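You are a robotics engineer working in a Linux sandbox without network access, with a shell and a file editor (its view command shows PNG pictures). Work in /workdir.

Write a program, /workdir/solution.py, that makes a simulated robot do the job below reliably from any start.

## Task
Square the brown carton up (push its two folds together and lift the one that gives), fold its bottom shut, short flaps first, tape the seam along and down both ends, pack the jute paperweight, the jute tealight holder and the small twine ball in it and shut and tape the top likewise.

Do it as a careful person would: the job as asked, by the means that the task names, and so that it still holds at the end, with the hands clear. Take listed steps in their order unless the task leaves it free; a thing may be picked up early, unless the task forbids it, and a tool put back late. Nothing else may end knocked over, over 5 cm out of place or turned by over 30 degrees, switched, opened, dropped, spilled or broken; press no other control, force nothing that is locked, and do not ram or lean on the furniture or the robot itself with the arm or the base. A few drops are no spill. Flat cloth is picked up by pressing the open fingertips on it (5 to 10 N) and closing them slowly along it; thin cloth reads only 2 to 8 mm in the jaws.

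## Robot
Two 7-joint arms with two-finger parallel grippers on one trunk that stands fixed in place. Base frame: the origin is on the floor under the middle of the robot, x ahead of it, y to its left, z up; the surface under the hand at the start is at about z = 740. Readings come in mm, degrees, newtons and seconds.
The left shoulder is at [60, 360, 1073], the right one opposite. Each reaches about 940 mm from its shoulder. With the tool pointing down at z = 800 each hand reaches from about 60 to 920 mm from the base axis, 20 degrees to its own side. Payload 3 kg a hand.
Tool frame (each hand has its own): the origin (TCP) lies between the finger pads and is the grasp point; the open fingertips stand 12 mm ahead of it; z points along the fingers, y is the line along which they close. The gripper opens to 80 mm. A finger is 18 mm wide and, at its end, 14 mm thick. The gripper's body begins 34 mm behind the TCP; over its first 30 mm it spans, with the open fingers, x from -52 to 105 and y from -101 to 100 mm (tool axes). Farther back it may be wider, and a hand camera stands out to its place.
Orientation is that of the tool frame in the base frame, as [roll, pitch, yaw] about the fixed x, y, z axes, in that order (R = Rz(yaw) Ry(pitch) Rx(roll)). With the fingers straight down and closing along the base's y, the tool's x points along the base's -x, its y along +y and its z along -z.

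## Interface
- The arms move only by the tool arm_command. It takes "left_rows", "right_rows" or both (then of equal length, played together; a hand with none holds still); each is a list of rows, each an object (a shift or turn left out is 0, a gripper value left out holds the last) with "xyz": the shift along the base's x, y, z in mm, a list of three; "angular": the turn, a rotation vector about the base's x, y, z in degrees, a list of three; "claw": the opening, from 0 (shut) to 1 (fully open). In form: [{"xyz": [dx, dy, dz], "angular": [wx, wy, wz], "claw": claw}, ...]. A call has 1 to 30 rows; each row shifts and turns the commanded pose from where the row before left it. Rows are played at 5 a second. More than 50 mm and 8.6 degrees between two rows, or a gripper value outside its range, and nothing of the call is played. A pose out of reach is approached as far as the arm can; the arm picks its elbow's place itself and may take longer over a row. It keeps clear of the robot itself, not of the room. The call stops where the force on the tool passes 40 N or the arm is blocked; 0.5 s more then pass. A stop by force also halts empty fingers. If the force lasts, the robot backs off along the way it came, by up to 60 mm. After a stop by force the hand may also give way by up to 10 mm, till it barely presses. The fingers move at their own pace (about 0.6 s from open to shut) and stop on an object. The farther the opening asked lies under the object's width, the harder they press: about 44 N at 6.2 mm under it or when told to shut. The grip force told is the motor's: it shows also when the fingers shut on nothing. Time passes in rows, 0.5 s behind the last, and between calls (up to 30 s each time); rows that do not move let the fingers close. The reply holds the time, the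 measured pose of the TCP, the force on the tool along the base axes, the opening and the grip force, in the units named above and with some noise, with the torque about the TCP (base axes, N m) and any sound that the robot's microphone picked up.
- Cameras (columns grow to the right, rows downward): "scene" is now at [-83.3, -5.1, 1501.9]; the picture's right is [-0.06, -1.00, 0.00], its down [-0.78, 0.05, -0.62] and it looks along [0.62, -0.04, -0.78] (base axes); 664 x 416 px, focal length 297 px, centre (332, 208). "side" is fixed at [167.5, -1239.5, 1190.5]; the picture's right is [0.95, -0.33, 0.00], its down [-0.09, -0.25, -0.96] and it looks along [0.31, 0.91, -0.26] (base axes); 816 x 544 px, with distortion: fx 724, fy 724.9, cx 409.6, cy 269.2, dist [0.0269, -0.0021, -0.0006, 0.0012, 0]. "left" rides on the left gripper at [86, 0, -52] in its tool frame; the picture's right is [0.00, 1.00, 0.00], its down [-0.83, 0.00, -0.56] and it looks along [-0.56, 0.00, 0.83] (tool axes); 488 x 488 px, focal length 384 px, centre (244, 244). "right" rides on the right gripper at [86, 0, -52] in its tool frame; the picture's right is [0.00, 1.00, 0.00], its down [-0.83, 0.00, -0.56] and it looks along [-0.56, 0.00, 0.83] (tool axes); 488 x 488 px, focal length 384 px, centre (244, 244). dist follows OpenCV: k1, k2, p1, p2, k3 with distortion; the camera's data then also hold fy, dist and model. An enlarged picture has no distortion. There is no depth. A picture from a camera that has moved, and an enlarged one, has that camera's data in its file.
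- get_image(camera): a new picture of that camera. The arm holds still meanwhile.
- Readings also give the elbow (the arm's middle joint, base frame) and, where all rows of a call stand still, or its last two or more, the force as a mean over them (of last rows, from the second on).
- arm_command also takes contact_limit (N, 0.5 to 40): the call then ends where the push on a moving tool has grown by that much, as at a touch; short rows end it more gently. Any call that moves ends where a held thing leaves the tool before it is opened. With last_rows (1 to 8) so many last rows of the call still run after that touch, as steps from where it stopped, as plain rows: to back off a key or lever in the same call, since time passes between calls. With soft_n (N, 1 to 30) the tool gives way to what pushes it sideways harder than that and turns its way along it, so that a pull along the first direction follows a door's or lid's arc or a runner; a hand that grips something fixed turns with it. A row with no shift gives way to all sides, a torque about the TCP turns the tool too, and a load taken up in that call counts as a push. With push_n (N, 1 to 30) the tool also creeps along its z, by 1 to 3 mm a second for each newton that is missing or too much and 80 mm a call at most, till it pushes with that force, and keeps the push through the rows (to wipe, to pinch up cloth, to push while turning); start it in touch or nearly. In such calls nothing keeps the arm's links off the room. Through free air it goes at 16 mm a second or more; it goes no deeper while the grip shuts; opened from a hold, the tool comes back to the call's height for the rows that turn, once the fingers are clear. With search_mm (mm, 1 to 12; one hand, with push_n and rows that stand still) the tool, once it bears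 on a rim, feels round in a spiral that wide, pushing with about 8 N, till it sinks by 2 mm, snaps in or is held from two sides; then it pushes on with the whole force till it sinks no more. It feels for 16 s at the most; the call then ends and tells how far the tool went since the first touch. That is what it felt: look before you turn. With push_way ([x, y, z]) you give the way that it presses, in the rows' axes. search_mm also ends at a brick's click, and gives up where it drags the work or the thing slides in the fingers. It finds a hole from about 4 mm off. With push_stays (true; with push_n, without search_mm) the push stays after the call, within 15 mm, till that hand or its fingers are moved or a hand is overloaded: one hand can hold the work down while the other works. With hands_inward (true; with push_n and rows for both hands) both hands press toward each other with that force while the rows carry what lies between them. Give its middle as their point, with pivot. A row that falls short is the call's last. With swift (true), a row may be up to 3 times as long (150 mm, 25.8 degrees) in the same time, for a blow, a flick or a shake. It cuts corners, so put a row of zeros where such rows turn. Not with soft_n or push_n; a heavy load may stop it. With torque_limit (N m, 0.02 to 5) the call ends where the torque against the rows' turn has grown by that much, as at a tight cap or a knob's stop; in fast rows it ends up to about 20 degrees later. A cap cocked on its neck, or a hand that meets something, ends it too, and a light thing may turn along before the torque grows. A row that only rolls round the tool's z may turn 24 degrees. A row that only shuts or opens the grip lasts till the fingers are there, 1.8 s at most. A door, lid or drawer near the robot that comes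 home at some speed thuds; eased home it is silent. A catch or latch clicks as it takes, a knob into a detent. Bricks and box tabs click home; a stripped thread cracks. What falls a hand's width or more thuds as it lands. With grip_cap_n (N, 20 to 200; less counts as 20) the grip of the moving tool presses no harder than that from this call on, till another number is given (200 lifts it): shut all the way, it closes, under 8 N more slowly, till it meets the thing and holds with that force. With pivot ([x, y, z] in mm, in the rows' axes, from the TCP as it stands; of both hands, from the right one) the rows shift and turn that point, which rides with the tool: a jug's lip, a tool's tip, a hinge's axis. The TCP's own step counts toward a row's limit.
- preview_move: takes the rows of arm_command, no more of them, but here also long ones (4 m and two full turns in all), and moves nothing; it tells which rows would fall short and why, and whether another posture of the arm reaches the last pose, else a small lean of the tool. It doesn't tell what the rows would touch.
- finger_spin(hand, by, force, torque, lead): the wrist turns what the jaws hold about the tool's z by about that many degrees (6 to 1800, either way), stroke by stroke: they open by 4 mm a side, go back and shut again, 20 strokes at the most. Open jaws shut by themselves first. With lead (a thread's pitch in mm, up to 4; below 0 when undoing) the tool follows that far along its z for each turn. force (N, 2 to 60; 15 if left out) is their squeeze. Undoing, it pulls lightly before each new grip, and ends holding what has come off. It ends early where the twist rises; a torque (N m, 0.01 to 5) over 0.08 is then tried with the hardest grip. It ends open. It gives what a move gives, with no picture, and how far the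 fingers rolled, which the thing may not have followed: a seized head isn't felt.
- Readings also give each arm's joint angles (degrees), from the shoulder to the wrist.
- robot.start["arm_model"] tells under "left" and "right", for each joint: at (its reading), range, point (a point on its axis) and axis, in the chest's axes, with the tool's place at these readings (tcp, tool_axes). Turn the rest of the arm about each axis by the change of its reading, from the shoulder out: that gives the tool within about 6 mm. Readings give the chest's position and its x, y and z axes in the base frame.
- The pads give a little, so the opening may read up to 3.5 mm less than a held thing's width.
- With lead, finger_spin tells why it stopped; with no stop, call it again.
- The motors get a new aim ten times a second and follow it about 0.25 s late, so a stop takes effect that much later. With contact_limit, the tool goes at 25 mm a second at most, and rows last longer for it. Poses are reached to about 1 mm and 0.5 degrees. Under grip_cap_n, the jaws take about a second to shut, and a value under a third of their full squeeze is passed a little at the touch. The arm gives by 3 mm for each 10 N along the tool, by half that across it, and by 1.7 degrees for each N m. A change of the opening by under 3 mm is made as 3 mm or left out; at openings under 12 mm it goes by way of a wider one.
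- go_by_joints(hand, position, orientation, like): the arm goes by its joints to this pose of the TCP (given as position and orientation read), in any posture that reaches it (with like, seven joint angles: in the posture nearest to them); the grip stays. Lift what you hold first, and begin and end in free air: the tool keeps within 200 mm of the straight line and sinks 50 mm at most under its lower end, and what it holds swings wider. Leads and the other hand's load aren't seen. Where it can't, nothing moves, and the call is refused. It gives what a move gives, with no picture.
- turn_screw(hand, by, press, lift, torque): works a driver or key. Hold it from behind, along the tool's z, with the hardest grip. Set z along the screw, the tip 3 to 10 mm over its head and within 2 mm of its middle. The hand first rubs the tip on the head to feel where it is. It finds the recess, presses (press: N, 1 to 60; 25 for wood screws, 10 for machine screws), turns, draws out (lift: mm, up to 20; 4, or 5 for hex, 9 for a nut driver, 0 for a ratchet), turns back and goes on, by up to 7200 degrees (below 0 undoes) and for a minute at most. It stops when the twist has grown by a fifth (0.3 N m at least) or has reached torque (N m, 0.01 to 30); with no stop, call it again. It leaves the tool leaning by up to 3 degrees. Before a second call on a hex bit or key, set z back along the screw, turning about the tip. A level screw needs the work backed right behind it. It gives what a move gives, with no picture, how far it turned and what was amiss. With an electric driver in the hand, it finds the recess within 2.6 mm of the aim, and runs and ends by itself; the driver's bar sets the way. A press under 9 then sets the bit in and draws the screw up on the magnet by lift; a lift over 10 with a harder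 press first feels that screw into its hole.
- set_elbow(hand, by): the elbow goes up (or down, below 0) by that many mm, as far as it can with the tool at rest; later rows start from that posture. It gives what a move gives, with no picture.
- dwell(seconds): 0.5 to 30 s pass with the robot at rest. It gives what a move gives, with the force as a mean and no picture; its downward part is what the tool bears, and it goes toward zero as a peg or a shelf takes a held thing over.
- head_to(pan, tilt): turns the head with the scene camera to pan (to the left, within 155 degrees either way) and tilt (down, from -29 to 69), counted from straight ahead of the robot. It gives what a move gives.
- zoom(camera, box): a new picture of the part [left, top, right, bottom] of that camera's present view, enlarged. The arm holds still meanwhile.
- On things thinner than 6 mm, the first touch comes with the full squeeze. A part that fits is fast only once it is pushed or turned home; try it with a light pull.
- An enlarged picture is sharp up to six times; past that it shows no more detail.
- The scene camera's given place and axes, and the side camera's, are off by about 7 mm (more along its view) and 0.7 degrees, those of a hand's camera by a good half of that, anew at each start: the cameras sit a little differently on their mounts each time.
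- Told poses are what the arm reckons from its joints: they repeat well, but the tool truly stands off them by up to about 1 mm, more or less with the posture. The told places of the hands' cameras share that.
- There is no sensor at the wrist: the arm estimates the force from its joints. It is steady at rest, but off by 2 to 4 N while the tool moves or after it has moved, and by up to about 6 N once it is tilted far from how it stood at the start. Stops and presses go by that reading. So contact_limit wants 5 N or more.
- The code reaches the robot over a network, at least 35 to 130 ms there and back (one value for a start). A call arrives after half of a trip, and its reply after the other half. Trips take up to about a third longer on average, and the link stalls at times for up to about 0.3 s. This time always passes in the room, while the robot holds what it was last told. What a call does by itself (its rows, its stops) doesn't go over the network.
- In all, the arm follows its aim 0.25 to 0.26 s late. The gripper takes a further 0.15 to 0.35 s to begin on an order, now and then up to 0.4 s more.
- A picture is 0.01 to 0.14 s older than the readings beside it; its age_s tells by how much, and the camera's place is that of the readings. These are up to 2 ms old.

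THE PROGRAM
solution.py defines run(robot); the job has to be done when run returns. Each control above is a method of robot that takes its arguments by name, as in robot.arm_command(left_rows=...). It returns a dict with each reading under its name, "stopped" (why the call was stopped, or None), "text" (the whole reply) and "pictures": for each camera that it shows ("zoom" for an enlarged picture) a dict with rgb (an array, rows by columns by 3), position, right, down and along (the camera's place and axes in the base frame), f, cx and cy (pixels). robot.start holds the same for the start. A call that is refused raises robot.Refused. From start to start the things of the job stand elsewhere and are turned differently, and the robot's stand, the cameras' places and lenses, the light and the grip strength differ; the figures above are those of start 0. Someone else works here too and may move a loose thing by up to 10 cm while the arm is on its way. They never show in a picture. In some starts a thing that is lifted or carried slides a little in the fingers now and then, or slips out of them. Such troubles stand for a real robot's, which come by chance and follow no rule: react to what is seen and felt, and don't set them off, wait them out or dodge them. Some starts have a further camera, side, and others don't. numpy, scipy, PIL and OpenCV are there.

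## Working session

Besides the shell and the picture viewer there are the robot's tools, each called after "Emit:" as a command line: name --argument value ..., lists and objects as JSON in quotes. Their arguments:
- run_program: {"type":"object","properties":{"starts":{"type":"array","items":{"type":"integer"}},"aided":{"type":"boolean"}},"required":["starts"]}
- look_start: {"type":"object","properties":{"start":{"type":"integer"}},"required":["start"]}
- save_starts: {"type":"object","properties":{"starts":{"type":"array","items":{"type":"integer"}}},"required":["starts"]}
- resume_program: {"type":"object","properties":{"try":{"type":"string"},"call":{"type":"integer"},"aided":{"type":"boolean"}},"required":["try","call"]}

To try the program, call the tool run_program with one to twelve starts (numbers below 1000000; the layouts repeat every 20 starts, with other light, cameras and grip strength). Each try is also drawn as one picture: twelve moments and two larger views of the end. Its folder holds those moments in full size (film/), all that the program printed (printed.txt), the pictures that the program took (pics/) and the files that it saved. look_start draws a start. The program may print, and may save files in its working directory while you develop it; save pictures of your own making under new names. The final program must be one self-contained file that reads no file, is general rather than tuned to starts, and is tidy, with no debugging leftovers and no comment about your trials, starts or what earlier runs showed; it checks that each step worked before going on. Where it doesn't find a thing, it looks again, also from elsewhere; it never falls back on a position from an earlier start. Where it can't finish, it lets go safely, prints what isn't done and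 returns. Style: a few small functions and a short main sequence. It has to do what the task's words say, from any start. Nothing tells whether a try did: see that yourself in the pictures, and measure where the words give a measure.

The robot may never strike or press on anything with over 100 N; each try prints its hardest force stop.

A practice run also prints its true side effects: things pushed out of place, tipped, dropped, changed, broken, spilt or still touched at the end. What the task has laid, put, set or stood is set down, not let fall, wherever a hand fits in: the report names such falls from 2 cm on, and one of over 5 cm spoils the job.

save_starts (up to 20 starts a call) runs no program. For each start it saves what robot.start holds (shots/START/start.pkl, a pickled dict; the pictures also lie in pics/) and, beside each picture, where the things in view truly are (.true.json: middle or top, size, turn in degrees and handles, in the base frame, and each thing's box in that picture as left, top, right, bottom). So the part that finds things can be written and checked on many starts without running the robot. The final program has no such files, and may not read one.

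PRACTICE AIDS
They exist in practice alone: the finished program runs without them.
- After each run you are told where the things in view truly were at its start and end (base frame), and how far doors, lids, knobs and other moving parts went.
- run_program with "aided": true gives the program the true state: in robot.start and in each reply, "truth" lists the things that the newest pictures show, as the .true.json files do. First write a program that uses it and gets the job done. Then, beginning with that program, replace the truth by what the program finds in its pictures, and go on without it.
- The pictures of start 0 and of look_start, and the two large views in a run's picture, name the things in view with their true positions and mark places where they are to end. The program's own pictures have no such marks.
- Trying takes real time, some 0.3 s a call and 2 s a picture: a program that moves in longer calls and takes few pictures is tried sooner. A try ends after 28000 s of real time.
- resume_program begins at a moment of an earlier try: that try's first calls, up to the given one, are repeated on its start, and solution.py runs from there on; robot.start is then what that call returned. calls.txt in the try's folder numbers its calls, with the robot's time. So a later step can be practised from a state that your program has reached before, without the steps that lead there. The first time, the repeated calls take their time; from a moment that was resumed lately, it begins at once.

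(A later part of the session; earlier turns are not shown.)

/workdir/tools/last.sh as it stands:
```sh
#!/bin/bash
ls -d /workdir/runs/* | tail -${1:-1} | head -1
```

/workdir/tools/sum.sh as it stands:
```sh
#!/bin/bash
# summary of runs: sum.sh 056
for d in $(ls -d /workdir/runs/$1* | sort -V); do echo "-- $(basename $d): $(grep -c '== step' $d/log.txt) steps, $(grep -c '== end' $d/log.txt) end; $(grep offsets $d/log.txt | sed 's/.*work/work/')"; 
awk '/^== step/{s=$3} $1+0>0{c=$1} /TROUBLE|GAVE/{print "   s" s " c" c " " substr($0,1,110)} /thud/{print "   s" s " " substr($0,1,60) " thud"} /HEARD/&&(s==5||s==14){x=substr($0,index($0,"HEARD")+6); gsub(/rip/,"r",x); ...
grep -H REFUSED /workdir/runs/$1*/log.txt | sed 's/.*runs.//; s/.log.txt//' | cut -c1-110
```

```bash
cd /workdir && cat final/shim.py final/z_exp.py final/z_aided.py final/b.sh final/mk.sh tools/res.sh tools/lg.sh
```

```text
# ---------------------------------------------------------------- practice only
import sys as _sys
np.set_printoptions(precision=1, suppress=True, linewidth=200)
def log(*a):
    with open('log.txt','a') as f: print(*a,file=f)
TRUTH={}; NEW={}; COUNT=[0]
def angles():
    o=' '.join(''.join(w[0] for w in n.split()[2:]).replace('f','F',1 if n.split()[2]=='front' else 0)+f'={t["now"]:.0f}' for n,t in sorted(NEW.items()) if 'now' in t and n.startswith('brown') and abs(t['now'])>=3 and abs(t['now']-90)>1.5 and 'back wall' not in n and 'left wall' not in n)
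    c=NEW.get('brown carton')
    o+=''.join(' %s%s'%(n.split()[1][:3],np.array(NEW[n]['centre']).astype(int)) for n in (t.name for t in THINGS) if n in NEW and NEW[n]['centre'][1]<-40 and NEW[n]['centre'][2]<800)
    return o+(' C%s y%.0f t%.0f'%(np.array(c['centre']).astype(int),c['yaw'],c['tilt']) if c else '')
_call=Arms.call
def call(self,control,**k):
    COUNT[0]+=1
    try: r=_call(self,control,**k)
    except Trouble as e: log(COUNT[0],'REFUSED',control,k.get('hand'),np.array(k.get('position',0)).round(),str(e)[19:90]); raise
    if r.get('truth'):
        NEW.clear(); NEW.update({t['name']:t for t in r['truth']}); TRUTH.update(NEW)
    f=_sys._getframe(1); st=[]
    while f and f.f_code.co_name!='run':
        if not f.f_code.co_name.startswith('<') and not isinstance(f.f_locals.get('self'),Arms): st.append(f'{f.f_code.co_name}:{f.f_lineno}')
        f=f.f_back
    hs=[h for h in HANDS if h+'_rows' in k or k.get('hand')==h] if control!='dwell' else HANDS
    o=' '.join(f'{h[0].upper()}{self.pose(h)[:3,3].round().astype(int)} F{self.force(h).round().astype(int)} w{self.width(h):.1f}' for h in hs)
    t=r.get('text',''); ex=(' HEARD '+t.split('heard:')[1].split('\n')[0][:30] if 'heard:' in t else '')+(' STOP '+r['stopped'][:90] if r.get('stopped') else '')
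    log(' '.join(f'{COUNT[0]} {st[0] if st else ""} {control[:3]} {o} | {angles()}{ex}'.split()).replace('[ ','['))
    with open('joints.txt','a') as f: print(COUNT[0],self.readings['left_joint angles'],self.readings['right_joint angles'],file=f)
    return r
Arms.call=call
_press=Arms.press
def press(self,*a,**k):
    d=_press(self,*a,**k); log('   pressed %.1f'%d,'g',self.readings[a[0]+'_gripper_force'],'T',(vec(*self.readings[a[0]+'_wrist_torque'])*100).astype(int)); return d
Arms.press=press


def true_state(shape,state):
    n=shape.name; c=NEW.get('brown carton'); rw=NEW.get('brown carton right wall') or NEW.get('brown carton left wall')
    if n=='flat carton' and 'brown carton back wall' in NEW:
        t=NEW['brown carton back wall']; V=-unit(vec(*t['axis'][:2],0)); return state_of(place(*t['centre'][:2],TABLE,np.degrees(np.arctan2(-V[0],V[1])))@shift(-170),2)
    if n=='opened carton' and c and rw: return vec(*c['centre'][:2],TABLE,c['yaw'],rw['now'])
    if n in('open carton','folded carton') and c and rw:
        return state_of(place(*c['centre'][:2],state[2],c['yaw'])@rigid(lean(X,Y,rw['now'])*87)@shift(y=0 if state[2]>900 else -174),rw['now'] if n[0]=='o' else state[4])
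    if n=='tape gun' and 'red tape gun' in NEW:
        g=NEW['red tape gun']; return state_of(place(*g['centre'][:2],GUN_HEIGHT,g['yaw'])@shift(-41.5,-17))
    t=NEW.get({'board':'project board'}.get(n,n))
    if t: return vec(*t['centre'][:2],state[2],t['yaw'] if n in('board','jute paperweight') else state[3],0)
_fit=View.fit
def fit(self,shape,guess,spread):
    st,sc=_fit(self,shape,guess,spread); t=true_state(shape,vec(*guess)); e=''
    if t is not None:
        e=st-t; e[3]=(e[3]+90)%180-90
    log('   fit',shape.name,'%.2f'%sc,st.round(),'err',e)
    with open('fits.txt','a') as f: print(COUNT[0],repr(shape.name),list(map(float,guess)),list(map(float,spread)),st.tolist(),None if t is None else t.tolist(),self.eye.tolist(),int(self.rgb.sum(dtype=float)),sep='|',file=f)
    return st,sc
View.fit=fit
def keep(eyes):
    eyes.new=1
    import pickle; pickle.dump({k:(v if k!='things' else {s.name:p for s,p in v.items()}) for k,v in vars(eyes).items() if k!='arms'},open('eyes_%d.pkl'%COUNT[0],'wb'))
def resumed(robot,path):
    import pickle; arms=Arms(robot); eyes=Eyes(arms); d=pickle.loads(path); vars(eyes).update(d)
    eyes.flaps=d.get('flaps',0)
    if 'new' not in d: eyes.gun_home=eyes.gun_home@shift(-182,33); eyes.new=1
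    pass; eyes.things={s:d['things'][s.name] for s in THINGS}
    return arms,eyes
def rest(arms,eyes,begin=0,end=99):
    for i,(name,st) in list(enumerate(STEPS))[begin:end]:
        log('== step',i,'at call',COUNT[0]); keep(eyes)
        if not attempt(arms,eyes,st): log('GAVE UP',i); print('GAVE UP',i); return
        if i==0: log('   offsets',eyes.offsets[LEFT],eyes.offsets[RIGHT],'work',eyes.work[:2,3],'flat',(eyes.flat_place@shift(85))[:2,3])
    log('== end at call',COUNT[0]); keep(eyes)
_let_go=let_go
def let_go(arms):
    log('TROUBLE',_sys.exc_info()[1]); _let_go(arms)


def run(robot):
    arms = Arms(robot); eyes = Eyes(arms)
    rest(arms, eyes, 0, 5)
    home=eyes.gun_home; box=eyes.carton
    low=tipping(home,box); hi=box@roller(230,120,60)
    tests=[('low7',low[:8]),('low9',low),('r3',low+[blend(low[-1],hi,.3)]),('r6',low+[blend(low[-1],hi,.6)]),('r9',low+[blend(low[-1],hi,.9)])]
    for tag,path in tests:
        try:
            grip=gun_at_home(arms,eyes)@GUN_GRIP
            grasp_handle(arms,grip)
            arms.go(RIGHT,shift(z=40)@grip,*path)
            arms.call('arm_command',right_rows=[{'claw':1}]); arms.wait(2); arms.settle(); arms.park(RIGHT)
            eyes.look(RIGHT,home[:3,3],540)
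            g=NEW.get('red tape gun')
            log('DROP',tag,'home',home[:2,3].round(),*((np.array(g['centre']).round(),'yaw %.0f tilt %.0f'%(g['yaw'],g['tilt'])) if g else ('unseen',)))
        except Trouble as e:
            log('DROPFAIL',tag,e); let_go(arms)
            if 'found' in str(e) or 'made out' in str(e): return
    rest(arms, eyes, 5)


def run(robot):
    arms = Arms(robot); eyes = Eyes(arms)
    rest(arms, eyes)
#!/bin/bash
# practice build: b.sh [main file]
cd /workdir/final; ./mk.sh a_core.py b_fit.py b_eyes.py c_steps.py d_job.py shim.py ${1:-z_aided.py}
#!/bin/bash
cd /workdir/final; cat "$@" > ../solution.py; python3 -m py_compile ../solution.py
#!/bin/bash
# res.sh RUN CALL [body file]: builds a main that resumes with eyes_CALL.pkl; body defaults to rest(arms,eyes,$STEP,$END)
cd /workdir; python3 - "$@" <<'P'
import sys,os
run,call,body=sys.argv[1:4]
b=open(f'runs/{run}/eyes_{call}.pkl','rb').read()
body=open(body).read() if os.path.exists(body) else '    '+body+'\n'
open('final/z_res.py','w').write(f'\n\ndef run(robot):\n    arms,eyes=resumed(robot,{b!r})\n'+body)
P
final/b.sh z_res.py
#!/bin/bash
# compact log of the newest run: lg.sh [from] [to] [dir]
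d=${3:-$(/workdir/tools/last.sh)}
awk -v a=${1:-0} -v b=${2:-9999} '{ if ($1+0>0) n=$1+0; if (n>=a && n<=b) print }' $d/log.txt | grep -v "^[0-9]* [a-z_:0-9]* \(dwe\|get\|go_\)\|^[0-9]* look" | sed -e 's/ arm / /' -e 's/ rw=\(89\|90\|91\)//' -e 's/ t90//' | awk -F'|' '{ if (NF>1 && $2==p) print $1; else print; if (NF>1) p=$2 }' | cut -c1-190
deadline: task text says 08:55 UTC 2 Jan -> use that
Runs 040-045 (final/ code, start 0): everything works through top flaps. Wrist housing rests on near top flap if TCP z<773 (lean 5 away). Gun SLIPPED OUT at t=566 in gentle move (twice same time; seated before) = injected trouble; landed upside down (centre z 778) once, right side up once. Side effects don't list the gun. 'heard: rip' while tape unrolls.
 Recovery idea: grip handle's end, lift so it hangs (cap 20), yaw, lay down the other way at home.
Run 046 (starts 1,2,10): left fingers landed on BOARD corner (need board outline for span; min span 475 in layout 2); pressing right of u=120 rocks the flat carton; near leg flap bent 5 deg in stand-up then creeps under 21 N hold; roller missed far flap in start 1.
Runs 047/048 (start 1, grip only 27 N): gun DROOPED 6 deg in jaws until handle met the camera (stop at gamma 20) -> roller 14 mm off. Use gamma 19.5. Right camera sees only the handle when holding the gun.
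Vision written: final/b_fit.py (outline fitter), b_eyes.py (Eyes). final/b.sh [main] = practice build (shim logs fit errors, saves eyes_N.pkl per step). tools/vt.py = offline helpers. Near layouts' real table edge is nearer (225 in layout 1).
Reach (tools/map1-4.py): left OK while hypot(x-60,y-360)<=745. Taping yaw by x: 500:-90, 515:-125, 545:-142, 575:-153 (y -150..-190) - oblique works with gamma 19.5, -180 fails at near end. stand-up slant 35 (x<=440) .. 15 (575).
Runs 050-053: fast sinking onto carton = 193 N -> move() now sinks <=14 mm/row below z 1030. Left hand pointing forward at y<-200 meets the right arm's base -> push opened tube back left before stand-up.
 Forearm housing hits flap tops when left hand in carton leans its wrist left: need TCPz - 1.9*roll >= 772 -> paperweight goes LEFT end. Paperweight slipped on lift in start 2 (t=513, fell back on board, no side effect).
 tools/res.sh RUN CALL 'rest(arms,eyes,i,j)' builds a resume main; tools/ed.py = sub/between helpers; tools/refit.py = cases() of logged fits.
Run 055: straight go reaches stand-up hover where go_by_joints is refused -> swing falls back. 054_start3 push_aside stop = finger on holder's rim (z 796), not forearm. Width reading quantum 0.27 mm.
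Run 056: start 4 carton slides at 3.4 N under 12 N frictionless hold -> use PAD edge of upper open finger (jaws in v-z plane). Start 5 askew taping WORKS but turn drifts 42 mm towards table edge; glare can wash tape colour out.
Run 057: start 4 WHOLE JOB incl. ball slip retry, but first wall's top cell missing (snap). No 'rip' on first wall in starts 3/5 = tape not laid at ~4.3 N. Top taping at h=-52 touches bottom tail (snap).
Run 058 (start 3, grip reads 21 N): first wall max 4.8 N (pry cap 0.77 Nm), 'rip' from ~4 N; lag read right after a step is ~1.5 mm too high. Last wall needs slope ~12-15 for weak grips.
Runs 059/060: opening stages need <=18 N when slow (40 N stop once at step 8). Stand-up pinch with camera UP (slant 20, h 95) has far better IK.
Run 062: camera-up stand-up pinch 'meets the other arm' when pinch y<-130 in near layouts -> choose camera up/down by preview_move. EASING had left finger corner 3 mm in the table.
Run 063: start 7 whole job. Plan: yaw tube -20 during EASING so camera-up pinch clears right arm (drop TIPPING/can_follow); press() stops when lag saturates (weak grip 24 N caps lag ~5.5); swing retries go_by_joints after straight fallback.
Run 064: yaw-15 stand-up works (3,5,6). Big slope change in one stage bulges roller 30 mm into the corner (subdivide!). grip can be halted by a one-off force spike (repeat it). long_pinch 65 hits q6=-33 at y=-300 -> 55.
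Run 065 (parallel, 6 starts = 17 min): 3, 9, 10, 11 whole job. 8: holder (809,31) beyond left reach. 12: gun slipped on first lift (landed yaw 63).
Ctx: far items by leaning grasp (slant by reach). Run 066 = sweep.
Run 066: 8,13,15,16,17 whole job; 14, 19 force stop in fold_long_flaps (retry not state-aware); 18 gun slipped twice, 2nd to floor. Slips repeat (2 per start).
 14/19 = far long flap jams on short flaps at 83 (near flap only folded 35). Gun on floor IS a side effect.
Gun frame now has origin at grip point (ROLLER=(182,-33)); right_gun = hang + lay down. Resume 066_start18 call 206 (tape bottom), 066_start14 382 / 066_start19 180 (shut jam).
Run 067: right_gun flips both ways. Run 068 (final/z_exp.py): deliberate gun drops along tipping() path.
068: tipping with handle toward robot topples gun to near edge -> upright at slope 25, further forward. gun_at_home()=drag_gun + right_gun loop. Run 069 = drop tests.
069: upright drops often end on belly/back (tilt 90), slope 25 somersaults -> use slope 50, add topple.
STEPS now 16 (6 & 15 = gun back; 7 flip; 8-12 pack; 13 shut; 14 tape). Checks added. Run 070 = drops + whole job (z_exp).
```

```bash
cd /workdir && tools/sum.sh 070; grep -n "== step\|TROUBLE\|DROP" runs/070_start19/log.txt | cut -c1-200
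```

```text
-- 070_start9: 5 steps, 1 end; work [ 501.4 -207.7] flat [ 466.8 -241.6]
   s4 213 arm R[472 -550 915] F[0 -1 0] w80.0 | bbf=50 Fbf=50 rw=8 thud
   s4 c242 TROUBLE the tape gun was not found
   g
-- 070_start14: 5 steps, 1 end; work [ 404.3 -172.6] flat [ 455.  -171.1]
   s4 311 arm R[484 -494 1035] F[0 -1 -2] w79.7 | rw=92 C[266 -6 8 thud
   s4 c333 TROUBLE the hand met the gun
   s4 c384 TROUBLE the tape gun was not found
   g
-- 070_start19: 5 steps, 0 end; work [ 404.9 -172.9] flat [ 455.  -159.8]
   s4 c208 TROUBLE the arm was stopped (stopped in row 9 (left hand): the force on the tool passed its limit at 45 N (the
   s4 c236 TROUBLE a long flap was missed
   s4 c253 TROUBLE the arm was stopped (stopped in row 9 (left hand): the force on the tool passed its limit at 53 N (the
   s4 c265 GAVE UP 4
   s4 c343 TROUBLE the tape gun was not found
   g
2:== step 0 at call 1
69:== step 1 at call 52
170:== step 2 at call 143
204:== step 3 at call 173
222:== step 4 at call 188
244:TROUBLE the arm was stopped (stopped in row 9 (left hand): the force on the tool passed its limit at 45 N (the readings are from after the stop); the commanded pose is now the measured one)
276:TROUBLE a long flap was missed
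295:TROUBLE the arm was stopped (stopped in row 9 (left hand): the force on the tool passed its limit at 53 N (the readings are from after the stop); the commanded pose is now the measured one)
334:DROP low7 home [ 506. -574.] unseen
379:DROP low9 home [ 506. -574.] unseen
414:DROPFAIL r3 the tape gun was not found
415:TROUBLE the tape gun was not found
```

```bash
cd /workdir && tools/lg.sh 185 270 runs/070_start19
```

```text
   fit open carton 0.60 [ 401. -172.  928.  -89.   88.] err [-3.6  0.8  1.2  0.8 -0.9]
== step 4 at call 188
   fit open carton 0.62 [ 402. -174.  929.  -89.   90.] err [-3.2 -1.2  2.1  0.9  0.8]
192 fold_short_flaps:690 L[420 23 1086] F[1 0 1] w80.0 R[426 -370 1085] F[0 -1 2] w79.8 | C[318 -172 872] y-90 t89
193 fold_short_flaps:691 L[420 18 998] F[2 1 0] w80.0 R[427 -366 997] F[0 1 2] w79.8 
194 fold_short_flaps:692 L[422 -55 909] F[4 -2 4] w80.0 R[426 -293 908] F[0 2 6] w80.0 | Fbf=-3 lbf=118 rbf=127 C[317 -168 872] y-90 t89
196 fold_short_flaps:694 L[422 -61 981] F[2 2 0] w80.0 R[426 -286 980] F[0 0 -1] w79.8 | lbf=71 rbf=77 C[316 -168 872] y-90 t89
197 fold_short_flaps:695 L[421 -7 1106] F[2 1 0] w80.0 R[427 -341 1106] F[0 1 1] w79.8 
198 fold_long_flaps:711 L[312 -16 1034] F[3 0 1] w31.6 
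199 fold_long_flaps:712 R[382 -174 1072] F[0 2 -1] w79.8 
200 fold_long_flaps:713 R[382 -175 937] F[1 1 2] w79.6 | C[316 -164 872] y-90 t89
201 pinch:704 L[312 -72 994] F[1 1 1] w31.6 
202 pinch:705 L[312 -72 994] F[1 0 0] w3.3 | rw=88 C[315 -164 872] y-89 t89
203 fold:709 L[353 -71 980] F[3 1 1] w3.4 | Fbf=37 rw=88 C[314 -164 873] y-89 t89
204 fold_long_flaps:716 R[428 -371 1130] F[0 1 1] w79.8 | Fbf=38 rbf=83 rw=88 C[313 -164 873] y-89 t89
205 fold_long_flaps:717 R[492 -335 1034] F[2 2 1] w31.9 
206 pinch:704 R[491 -278 994] F[3 0 1] w31.9 
207 pinch:705 R[491 -277 994] F[0 1 2] w3.3 | Fbf=38 rbf=83 rw=88 C[315 -165 873] y-89 t89
208 fold:709 L[373 -70 978] F[3 -1 5] w3.4 | Fbf=48 rbf=85 rw=88 C[318 -163 881] y-90 t92 STOP stopped in row 9 (left hand): the force on the tool passed its limit at 45 N (the readings
TROUBLE the was stopped (stopped in row 9 (left hand): the force on the tool passed its limit at 45 N (the readings are from after the stop); the commanded pose is now the measured one)
210 let_go:1057 R[493 -278 994] F[2 2 2] w19.3 | Fbf=48 rbf=85 rw=88 C[318 -162 881] y-89 t92
211 let_go:1058 R[492 -302 1010] F[1 1 -1] w19.3 
212 let_go:1060 R[493 -301 1079] F[0 1 1] w19.3 | Fbf=48 rbf=85 rw=88 C[318 -163 881] y-89 t92
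214 let_go:1060 R[350 -599 1079] F[-1 2 0] w19.3 
216 let_go:1057 L[373 -70 976] F[2 0 3] w19.5 | Fbf=31 lbf=88 rbf=82 rw=88 C[331 -159 876] y-94
217 let_go:1058 L[386 -45 988] F[3 -1 1] w19.3 | Fbf=26 lbf=88 rbf=80 rw=88 C[339 -148 876] y-97
218 let_go:1060 L[385 -45 1079] F[2 0 0] w19.3 | Fbf=23 lbf=88 rbf=79 rw=88 C[335 -147 876] y-96
220 let_go:1060 L[351 600 1080] F[2 1 0] w19.3 | rbf=79 rw=88 C[335 -147 876] y-96
   fit folded carton 0.33 [ 421. -153.  922.  -95.   55.] err [ 0.2  6.1 -5.   0.6 30. ]
224 find:398 L[392 -174 1256] F[1 0 1] w80.0 | Fbf=23 lbf=88 rbf=79 rw=88 C[335 -147 876] y-96
226 find:398 L[350 600 1080] F[2 0 1] w80.0 | rbf=79 rw=88 C[335 -147 876] y-96
227 search:384 hea 
   fit folded carton 0.47 [ 429. -162.  927.  -99.   -5.] err [  8.1  -2.6   0.   -3.1 -30. ]
   fit folded carton 0.48 [ 426. -142.  922.  -96.    0.] err [ 5.2 16.9 -5.   0.2  5.2]
232 fold_long_flaps:711 L[357 26 1032] F[3 1 1] w32.1 | Fbf=23 lbf=88 rbf=79 rw=88 C[335 -147 876] y-96
233 fold_long_flaps:712 R[406 -141 1072] F[0 2 -2] w79.6 
234 fold_long_flaps:713 R[406 -141 937] F[0 2 2] w79.6 | Fbf=23 lbf=93 rbf=92 rw=88 C[335 -148 876] y-96
235 pinch:704 L[351 -30 993] F[2 4 4] w32.1 | Fbf=26 lbf=94 rbf=86 C[337 -164 876] y-92
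236 pinch:705 L[351 -30 993] F[3 2 2] w0.0 | Fbf=26 lbf=94 rbf=85 C[337 -163 876] y-92
TROUBLE a long flap was missed
238 let_go:1057 R[406 -140 936] F[-1 0 2] w79.6 | Fbf=26 lbf=94 rbf=84 C[338 -162 876] y-91
239 let_go:1058 R[421 -142 961] F[0 2 -1] w79.6 | Fbf=25 lbf=85 rbf=84 C[341 -161 876] y-92
240 let_go:1060 R[421 -142 1080] F[0 2 0] w79.6 
242 let_go:1060 R[350 -600 1080] F[1 2 -1] w79.6 
244 let_go:1057 L[351 -31 993] F[3 1 1] w16.1 
245 let_go:1058 L[353 -6 1010] F[2 0 0] w16.1 
246 let_go:1060 L[354 -6 1080] F[2 0 0] w16.1 
248 let_go:1060 L[350 600 1080] F[2 0 -1] w16.1 | rbf=84 C[341 -161 876] y-92
   fit folded carton 0.35 [ 427. -171.  922.  -92.   55.] err [-1.1 -6.4 -5.   0.3 30. ]
252 set_creases:734 L[429 -133 1016] F[2 2 9] w75.8 | Fbf=26 lbf=85 rbf=84 C[340 -161 876] y-92
253 set_creases:735 L[433 -132 981] F[2 0 3] w75.8 | Fbf=25 lbf=85 rbf=83 C[330 -160 876] y-91 STOP stopped in row 9 (left hand): the force on the tool passed its limit at 53 N (the readings
TROUBLE the was stopped (stopped in row 9 (left hand): the force on the tool passed its limit at 53 N (the readings are from after the stop); the commanded pose is now the measured one)
255 let_go:1057 R[350 -600 1080] F[0 1 1] w79.6 | Fbf=25 lbf=85 rbf=83 C[331 -160 876] y-91
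256 let_go:1058 R[350 -600 1110] F[0 1 -1] w79.6 | Fbf=25 lbf=85 rbf=83 C[330 -160 876] y-91
257 let_go:1060 R[350 -600 1110] F[0 1 0] w79.6 
259 let_go:1060 R[350 -600 1080] F[-1 1 0] w79.6 
261 let_go:1057 L[433 -133 981] F[2 4 3] w79.8 | Fbf=25 lbf=85 rbf=83 C[329 -161 876] y-91
262 let_go:1058 L[432 -123 1008] F[2 1 0] w79.8 | Fbf=24 lbf=85 rbf=83 C[329 -161 876] y-91
263 let_go:1060 L[432 -124 1079] F[3 1 1] w79.8 
265 let_go:1060 L[351 599 1080] F[2 0 0] w79.8 | rbf=83 C[329 -161 876] y-91
GAVE UP 4
   fit tape gun 0.87 [ 505. -573.  770.    4.    0.] err 
   fit tape gun 0.63 [ 507. -572.  770.    4.    0.] err 
   fit tape gun 0.39 [ 505. -570.  770.   10.    0.] err 
```

```bash
cd /workdir && sed -n '/^def fold_long_flaps/,/^def shut/p' dev/final_066/c_steps.py; for r in 066_start14 066_start19 066_start13 066_start17 070_start14 070_start9; do echo "-- $r"; grep -E "fold_short_flaps|fold_long_flaps|pinch:|fold:" runs/$r/log.txt | head -24 | sed -e 's/ arm / /' -e 's/F\[[^]]*\]//g' | awk -F'|' '{split($1,a," "); print a[1],a[2],$2}' | cut -c1-120 | awk '{k=$0; sub(/^[^ ]* [^ ]* /,"",k); if (k!=p) print; p=k}'; done
```

```text
def fold_long_flaps(arms, box):
    """Fold the long flaps in over the short ones, then press them shut to set their creases."""
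    def holding(height, v=-26):
        return box @ fingertips(vec(0, v, height), lean(-Z, -Y, 30), -Y)

    def straddling(height):
        return box @ fingertips(vec(-35, 0, height), lean(-Z, X, 20), -X)

    def fold_half(hand):
        arms.go(hand, box @ long_pinch(SIDE[hand], 0), step=20)
        arms.grip(0, hand)
        require(arms.width(hand) > 0.5, "a long flap was missed")
        arms.go(hand, *(box @ long_pinch(SIDE[hand], angle) for angle in range(5, 36, 5)))

    arms.go(LEFT, box @ long_pinch(-1, 0, 70), jaws=32)
    arms.go(RIGHT, holding(130))
    arms.go(RIGHT, holding(30), holding(-6), step=20)
    fold_half(LEFT)
    arms.go(RIGHT, holding(30, -12), holding(140, 0), box @ short_finger(1, 150, 190))
    arms.go(RIGHT, box @ long_pinch(1, 0, 70), jaws=32)
    fold_half(RIGHT)
    arms.move(*(both(box, long_pinch, angle) for angle in range(40, 76, 5)))
    arms.wait(6)
    arms.move(*(both(box, long_pinch, angle) for angle in range(70, 44, -5)))
    arms.grip(16, *HANDS)
    arms.move(both(box, long_pinch, 45, 50), both(shift(z=80) @ box, long_pinch, 45, 130))
    arms.park(RIGHT)
    arms.go(LEFT, straddling(150), straddling(70), jaws=76)
    arms.go(LEFT, straddling(-3), step=8)
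    arms.wait(10)
    arms.go(LEFT, straddling(130), step=20)


def shut(arms, eyes):
-- 066_start14
177 fold_short_flaps:676  C[319 -172 872] y-90 t89
179 fold_short_flaps:678  lbf=121 rbf=125 C[318 -168 872] y-90 t89
180 fold_short_flaps:679  lbf=122 rbf=126 C[318 -168 872] y-90 t89
181 fold_short_flaps:680  lbf=73 rbf=76 C[318 -168 872] y-91 t89
185 fold_long_flaps:700  C[318 -167 872] y-91 t89
189 fold_long_flaps:702  Fbf=35 lbf=88 rbf=84 C[317 -167 873] y-90 t89
190 fold_long_flaps:703  Fbf=35 lbf=88 rbf=84 C[316 -167 873] y-90 t89
194 fold_long_flaps:705  bbf=73 Fbf=73 rw=88 C[315 -166 872] y-90 t89
196 fold_long_flaps:707  bbf=43 Fbf=46 lbf=88 rbf=88 C[315 -167 873] y-90 t89
197 fold_long_flaps:708  bbf=41 Fbf=41 lbf=88 rbf=88 C[315 -167 872] y-90 t89
203 fold_long_flaps:712  bbf=85 Fbf=84 C[315 -167 872] y-90 t89
204 fold_long_flaps:713  bbf=86 Fbf=85 C[315 -167 872] y-90 t89
205 fold_long_flaps:714  bbf=50 Fbf=50 lbf=88 rbf=88 C[316 -166 872] y-91 t89
386 fold_short_flaps:676  rw=88 pap[425 -100 764] tea[432 -271 767] twi[426 -193 765] C[492 -192 792] y-91 t90
-- 066_start19
184 fold_short_flaps:676  C[317 -172 872] y-90 t89
186 fold_short_flaps:678  lbf=118 rbf=129 C[316 -165 872] y-90 t89
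187 fold_short_flaps:679  lbf=119 rbf=129 C[316 -165 872] y-90 t89
188 fold_short_flaps:680  lbf=71 rbf=78 C[315 -165 872] y-90 t89
192 fold_long_flaps:700  rw=88 C[316 -161 872] y-90 t89
196 fold_long_flaps:702  Fbf=35 rbf=83 rw=88 C[312 -161 873] y-89 t89
201 fold_long_flaps:705  bbf=50 Fbf=47 rw=88 C[315 -159 874] y-90 t89 STOP stopped in row 5 (left hand): the force on th
-- 066_start13
183 fold_short_flaps:676  C[364 -202 872] y-90 t89
185 fold_short_flaps:678  lbf=121 rbf=124 C[364 -198 872] y-91 t89
186 fold_short_flaps:679  lbf=122 rbf=125 C[364 -198 872] y-91 t89
187 fold_short_flaps:680  lbf=74 rbf=75 C[364 -198 872] y-91 t89
191 fold_long_flaps:700  rw=88 C[364 -193 872] y-91 t89
195 fold_long_flaps:702  Fbf=35 rbf=83 rw=88 C[362 -193 873] y-90 t89
200 fold_long_flaps:705  bbf=73 Fbf=68 rw=88 C[364 -190 872] y-92 t89
202 fold_long_flaps:707  bbf=43 Fbf=46 lbf=88 rbf=88 C[362 -194 873] y-90 t89
203 fold_long_flaps:708  bbf=41 Fbf=40 lbf=88 rbf=88 C[361 -192 872] y-91 t89
204 fold_long_flaps:709  bbf=41 Fbf=38 lbf=88 rbf=88 C[362 -189 872] y-92 t89
209 fold_long_flaps:712  bbf=85 Fbf=83 C[362 -189 872] y-92 t89
210 fold_long_flaps:713  bbf=86 Fbf=85 C[362 -189 872] y-92 t89
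211 fold_long_flaps:714  bbf=50 Fbf=49 lbf=88 rbf=88 C[363 -189 872] y-92 t89
459 fold_short_flaps:676  rw=88 pap[481 -128 764] tea[480 -298 767] twi[474 -220 765] C[541 -219 792] y-91 t90
-- 066_start17
159 fold_short_flaps:676  C[363 -199 872] y-90 t89
161 fold_short_flaps:678  lbf=122 rbf=123 C[362 -200 872] y-90 t89
162 fold_short_flaps:679  lbf=123 rbf=124 C[362 -201 872] y-90 t89
163 fold_short_flaps:680  lbf=74 rbf=74 C[362 -200 872] y-90 t89
167 fold_long_flaps:700  C[361 -200 872] y-90 t89
171 fold_long_flaps:702  Fbf=35 lbf=88 rbf=84 C[360 -200 873] y-90 t89
176 fold_long_flaps:705  bbf=73 Fbf=74 C[358 -201 873] y-89 t89
178 fold_long_flaps:707  bbf=44 Fbf=46 lbf=88 rbf=88 C[359 -200 873] y-90 t89
179 fold_long_flaps:708  bbf=41 Fbf=42 lbf=88 rbf=88 C[358 -201 872] y-90 t89
180 fold_long_flaps:709  bbf=41 Fbf=42 lbf=88 rbf=88 C[358 -199 872] y-90 t89
185 fold_long_flaps:712  bbf=86 Fbf=85 C[358 -199 872] y-90 t89
186 fold_long_flaps:713  bbf=87 Fbf=86 C[358 -199 872] y-90 t89
187 fold_long_flaps:714  bbf=51 Fbf=50 lbf=88 rbf=88 C[358 -199 872] y-90 t89
473 fold_short_flaps:676  rw=88 pap[476 -122 764] tea[476 -294 767] twi[470 -217 767] C[536 -213 792] y-90 t90
-- 070_start14
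191 fold_short_flaps:690  C[317 -171 872] y-90 t89
193 fold_short_flaps:692  lbf=124 rbf=121 C[316 -173 872] y-90 t89
195 fold_short_flaps:694  lbf=75 rbf=73 C[316 -172 872] y-90 t89
199 fold_long_flaps:713  C[316 -173 872] y-90 t89
200 pinch:704  C[316 -172 872] y-90 t89
201 pinch:705  rw=88 C[315 -173 872] y-90 t89
202 fold:709  Fbf=37 rw=88 C[315 -173 872] y-90 t89
203 fold_long_flaps:716  Fbf=38 lbf=88 rbf=84 rw=88 C[314 -173 873] y-90 t89
204 fold_long_flaps:717  Fbf=38 lbf=88 rbf=84 rw=88 C[313 -173 873] y-90 t89
206 pinch:705  Fbf=38 lbf=88 rbf=84 rw=88 C[314 -173 873] y-90 t89
207 fold:709  Fbf=60 rbf=87 rw=88 C[313 -173 873] y-90 t89
208 fold:709  bbf=57 Fbf=60 rw=88 C[314 -172 872] y-90 t89
209 fold_long_flaps:721  bbf=72 Fbf=74 rw=88 C[313 -172 872] y-90 t89
211 fold_long_flaps:723  bbf=43 Fbf=46 lbf=88 rbf=88 C[314 -173 873] y-90 t89
212 fold_long_flaps:724  bbf=40 Fbf=42 lbf=88 rbf=88 C[313 -173 872] y-90 t89
-- 070_start9
165 fold_short_flaps:690  C[418 -208 872] y-90 t89
167 fold_short_flaps:692  lbf=121 rbf=123 C[417 -205 872] y-91 t89
168 fold_short_flaps:693  lbf=122 rbf=124 C[417 -205 872] y-91 t89
169 fold_short_flaps:694  lbf=73 rbf=74 C[416 -205 872] y-90 t89
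173 fold_long_flaps:713  C[416 -205 872] y-91 t89
175 pinch:705  rw=88 C[415 -205 872] y-90 t89
176 fold:709  Fbf=38 rw=88 C[414 -205 873] y-90 t89
177 fold_long_flaps:716  Fbf=38 rbf=84 rw=88 C[414 -205 873] y-90 t89
178 fold_long_flaps:717  Fbf=38 rbf=84 rw=88 C[414 -204 873] y-90 t89
179 pinch:704  Fbf=38 rbf=84 rw=88 C[414 -205 873] y-90 t89
181 fold:709  Fbf=60 rbf=87 rw=88 C[414 -205 874] y-90 t89
182 fold:709  bbf=58 Fbf=60 rw=88 C[414 -205 873] y-90 t89
183 fold_long_flaps:721  bbf=73 Fbf=74 rw=88 C[413 -206 874] y-90 t89
185 fold_long_flaps:723  bbf=44 Fbf=46 rw=88 C[414 -205 874] y-90 t89
186 fold_long_flaps:724  bbf=42 Fbf=42 rw=88 C[414 -206 872] y-90 t89
```

```bash
cd /workdir && awk '$1>=382 && $1<=412 || /fit|TROUBLE/ && n>=382 && n<=412 {print} $1+0>0{n=$1}' runs/066_start14/log.txt | sed -e 's/ arm / /' -e 's/pap\[.*twi\[[^]]*\]//' | cut -c1-200; echo; awk '$1>=180 && $1<=202 || /fit|TROUBLE/ && n>=180 && n<=202 {print} $1+0>0{n=$1}' runs/066_start19/log.txt | sed -e 's/ arm / /' -e 's/pap\[.*twi\[[^]]*\]//' | cut -c1-200
```

```text
382 pack:906 L[426 -194 1008] F[-1 -1 -1] w62.0 | rw=88  C[492 -192 792] y-91 t90
383 look:379 L[399 -194 1160] F[-2 -2 0] w80.0 | rw=88  C[492 -192 792] y-91 t90
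384 look:380 dwe L[399 -194 1159] F[-1 -1 0] w80.0 R[350 -600 1079] F[-2 -1 1] w40.0 | rw=88  C[492 -192 792] y-91 t90
385 view:371 get | rw=88  C[492 -192 792] y-91 t90
   fit open carton 0.62 [ 405. -195.  847.  -90.   90.] err [-0.1 -0.8  3.6  0.5  2.2]
386 fold_short_flaps:676 L[428 3 1002] F[-2 -1 1] w80.0 R[425 -391 1001] F[-2 0 0] w80.0 | rw=88  C[492 -192 792] y-91 t90
387 fold_short_flaps:677 L[429 -2 914] F[-1 -1 1] w80.0 R[425 -386 913] F[-1 -1 0] w80.0 | rw=88  C[492 -192 792] y-91 t90
388 fold_short_flaps:678 L[428 -76 825] F[0 -3 4] w80.0 R[426 -314 825] F[0 2 4] w80.0 | ltf=122 rtf=125 rw=88  C[492 -191 792] y-91 t90
389 fold_short_flaps:679 dwe L[428 -75 825] F[0 -3 3] w80.0 R[426 -314 824] F[0 1 4] w80.0 | ltf=122 rtf=126 rw=88  C[492 -191 792] y-91 t90
390 fold_short_flaps:680 L[428 -81 898] F[-2 -1 0] w80.0 R[426 -306 896] F[0 0 0] w80.0 | ltf=73 rtf=76 rw=88  C[492 -191 792] y-91 t90
391 fold_short_flaps:681 L[429 -28 1022] F[-2 -2 0] w80.0 R[426 -362 1021] F[-1 1 0] w80.0 | ltf=73 rtf=76 rw=88  C[492 -191 792] y-91 t90
392 fold_long_flaps:698 L[318 -32 951] F[-2 -1 0] w32.0 | ltf=73 rtf=76 rw=88  C[492 -191 792] y-91 t90
393 fold_long_flaps:699 R[385 -193 989] F[0 0 -1] w80.0 | ltf=73 rtf=76 rw=88  C[492 -191 792] y-91 t90
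394 fold_long_flaps:700 R[385 -193 852] F[-2 0 1] w79.8 | ltf=93 rtf=92 rw=88  C[492 -191 792] y-91 t90
395 fold_half:693 L[319 -89 912] F[0 -1 0] w32.0 | ltf=92 rtf=92 rw=88  C[492 -191 792] y-91 t90
396 fold_half:694 L[318 -89 912] F[0 -1 0] w3.4 | ltf=92 rtf=92 rw=88  C[492 -191 792] y-91 t90
397 fold_half:696 L[357 -89 900] F[-2 -2 4] w3.5 | btf=34 ltf=92 rtf=92 rw=88  C[492 -191 792] y-91 t90
398 fold_long_flaps:702 R[424 -391 1046] F[-2 1 0] w80.0 | btf=34 ltf=83 rw=88  C[491 -191 792] y-91 t90
399 fold_long_flaps:703 R[491 -357 950] F[0 -1 -1] w31.8 | btf=34 ltf=83 rw=88  C[491 -191 792] y-91 t90
400 fold_half:693 R[492 -299 909] F[1 1 0] w31.8 | btf=34 ltf=83 rw=88  C[491 -191 792] y-91 t90
401 fold_half:694 R[491 -299 909] F[0 1 0] w3.4 | btf=34 ltf=83 rw=88  C[492 -190 792] y-90 t90
402 fold_half:696 R[459 -304 905] F[12 -10 22] w9.8 | btf=32 Ftf=17 ltf=84 rtf=87  C[485 -197 792] y-93 t90
403 fold_long_flaps:705 L[362 -90 897] F[8 -11 3] w4.9 R[452 -303 898] F[-3 6 -1] w4.6 | btf=39 Ftf=38 ltf=87 rtf=87  C[494 -197 797] y-90 t91 STOP stopped in row 4 (right hand): the force on the tool
TROUBLE the was stopped (stopped in row 4 (right hand): the force on the tool passed its limit at 40 N (the readings are from after the stop); the commanded pose is now the measured one)
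404 let_go:938 dwe L[360 -89 898] F[4 -11 0] w4.7 R[451 -302 900] F[-6 9 -1] w4.7 | btf=39 Ftf=38 ltf=87 rtf=87  C[492 -196 798] y-90 t91
405 let_go:939 R[450 -300 898] F[2 0 2] w20.6 | btf=42 Ftf=26 ltf=86 rtf=87  C[482 -194 792] y-91 t88
406 let_go:940 R[441 -330 914] F[-1 0 0] w20.2 | btf=42 Ftf=19 ltf=86 rtf=87  C[481 -196 792] y-92 t88
407 let_go:942 R[440 -330 1082] F[-1 1 0] w20.2 | btf=42 Ftf=19 ltf=86 rtf=87  C[481 -196 792] y-92 t88
408 let_go:942 go_ R[350 -600 1080] F[-1 1 0] w20.2 | btf=42 Ftf=19 ltf=86 rtf=87  C[481 -195 792] y-92 t88
409 let_go:942 R[350 -600 1081] F[0 0 0] w20.2 | btf=42 Ftf=19 ltf=86 rtf=87  C[481 -195 792] y-92 t88
410 let_go:938 dwe L[360 -86 898] F[-1 -3 1] w3.4 R[350 -600 1081] F[0 0 0] w20.2 | btf=42 Ftf=19 ltf=86 rtf=87  C[481 -195 792] y-92 t88
411 let_go:939 L[360 -86 898] F[-2 -3 0] w19.6 | btf=28 Ftf=19 ltf=84 rtf=86  C[489 -202 792] y-95 t90
412 let_go:940 L[372 -62 910] F[-1 -3 0] w19.4 | btf=21 Ftf=19 ltf=84 rtf=84  C[495 -202 792] y-100 t90

180 set_square:648 R[350 -600 1080] F[1 1 1] w32.2 | C[317 -172 872] y-90 t89
181 look:379 L[399 -172 1243] F[2 1 0] w80.0 | C[317 -172 872] y-90 t89
182 look:380 dwe L[400 -172 1242] F[3 1 0] w80.0 R[350 -600 1080] F[1 1 2] w32.2 | C[317 -172 872] y-90 t89
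183 view:371 get | C[317 -172 872] y-90 t89
   fit open carton 0.64 [ 400. -173.  928.  -89.   90.] err [-3.5  0.7  0.8  0.5  0.8]
184 fold_short_flaps:676 L[421 24 1085] F[0 1 0] w80.0 R[424 -370 1085] F[0 1 3] w79.6 | C[317 -172 872] y-90 t89
185 fold_short_flaps:677 L[421 20 997] F[1 1 1] w80.0 R[425 -365 996] F[2 2 2] w79.6 | C[317 -172 872] y-90 t89
186 fold_short_flaps:678 L[422 -53 909] F[3 -1 2] w80.0 R[424 -292 907] F[0 1 6] w79.8 | lbf=118 rbf=129 C[316 -165 872] y-90 t89
187 fold_short_flaps:679 dwe L[422 -53 908] F[3 0 2] w80.0 R[424 -292 907] F[1 2 4] w80.0 | lbf=119 rbf=129 C[316 -165 872] y-90 t89
188 fold_short_flaps:680 L[422 -59 981] F[3 0 -1] w80.0 R[423 -285 980] F[-1 0 1] w79.6 | lbf=71 rbf=78 C[315 -165 872] y-90 t89
189 fold_short_flaps:681 L[421 -6 1106] F[2 0 0] w80.0 R[424 -338 1105] F[0 0 2] w79.6 | lbf=71 rbf=78 C[315 -165 872] y-90 t89
190 fold_long_flaps:698 L[311 -11 1033] F[3 1 1] w31.6 | lbf=71 rbf=78 C[315 -165 872] y-90 t89
191 fold_long_flaps:699 R[381 -172 1071] F[1 2 0] w79.6 | lbf=71 rbf=78 C[315 -165 872] y-90 t89
192 fold_long_flaps:700 R[381 -172 936] F[-1 2 3] w79.5 | rw=88 C[316 -161 872] y-90 t89
193 fold_half:693 L[311 -69 994] F[3 0 1] w31.6 | rw=88 C[316 -161 872] y-90 t89
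194 fold_half:694 L[311 -69 994] F[3 0 1] w3.3 | rw=88 C[314 -161 872] y-89 t89
195 fold_half:696 L[350 -68 982] F[2 2 4] w3.4 | Fbf=35 rw=88 C[313 -161 872] y-89 t89
196 fold_long_flaps:702 R[425 -368 1129] F[0 -1 1] w79.6 | Fbf=35 rbf=83 rw=88 C[312 -161 873] y-89 t89
197 fold_long_flaps:703 R[489 -332 1033] F[3 1 0] w31.9 | Fbf=35 rbf=83 rw=88 C[312 -161 873] y-89 t89
198 fold_half:693 R[488 -275 993] F[1 2 2] w31.9 | Fbf=35 rbf=83 rw=88 C[312 -161 873] y-89 t89
199 fold_half:694 R[488 -275 993] F[-1 3 2] w3.4 | Fbf=35 rbf=83 rw=88 C[313 -161 873] y-89 t89
200 fold_half:696 R[452 -276 986] F[3 5 14] w5.2 | bbf=25 Fbf=31 lbf=86 rbf=84 C[312 -160 872] y-92 t89
201 fold_long_flaps:705 L[365 -67 973] F[3 2 2] w3.4 R[438 -276 969] F[1 0 5] w3.3 | bbf=50 Fbf=47 rw=88 C[315 -159 874] y-90 t89 STOP stopped in row 5 (left hand): the force on the tool passed its li
TROUBLE the was stopped (stopped in row 5 (left hand): the force on the tool passed its limit at 40 N (the readings are from after the stop); the commanded pose is now the measured one)
202 let_go:938 dwe L[365 -67 973] F[3 2 2] w3.4 R[438 -276 969] F[2 0 5] w3.3 | bbf=50 Fbf=47 rw=88 C[315 -159 874] y-90 t89
```

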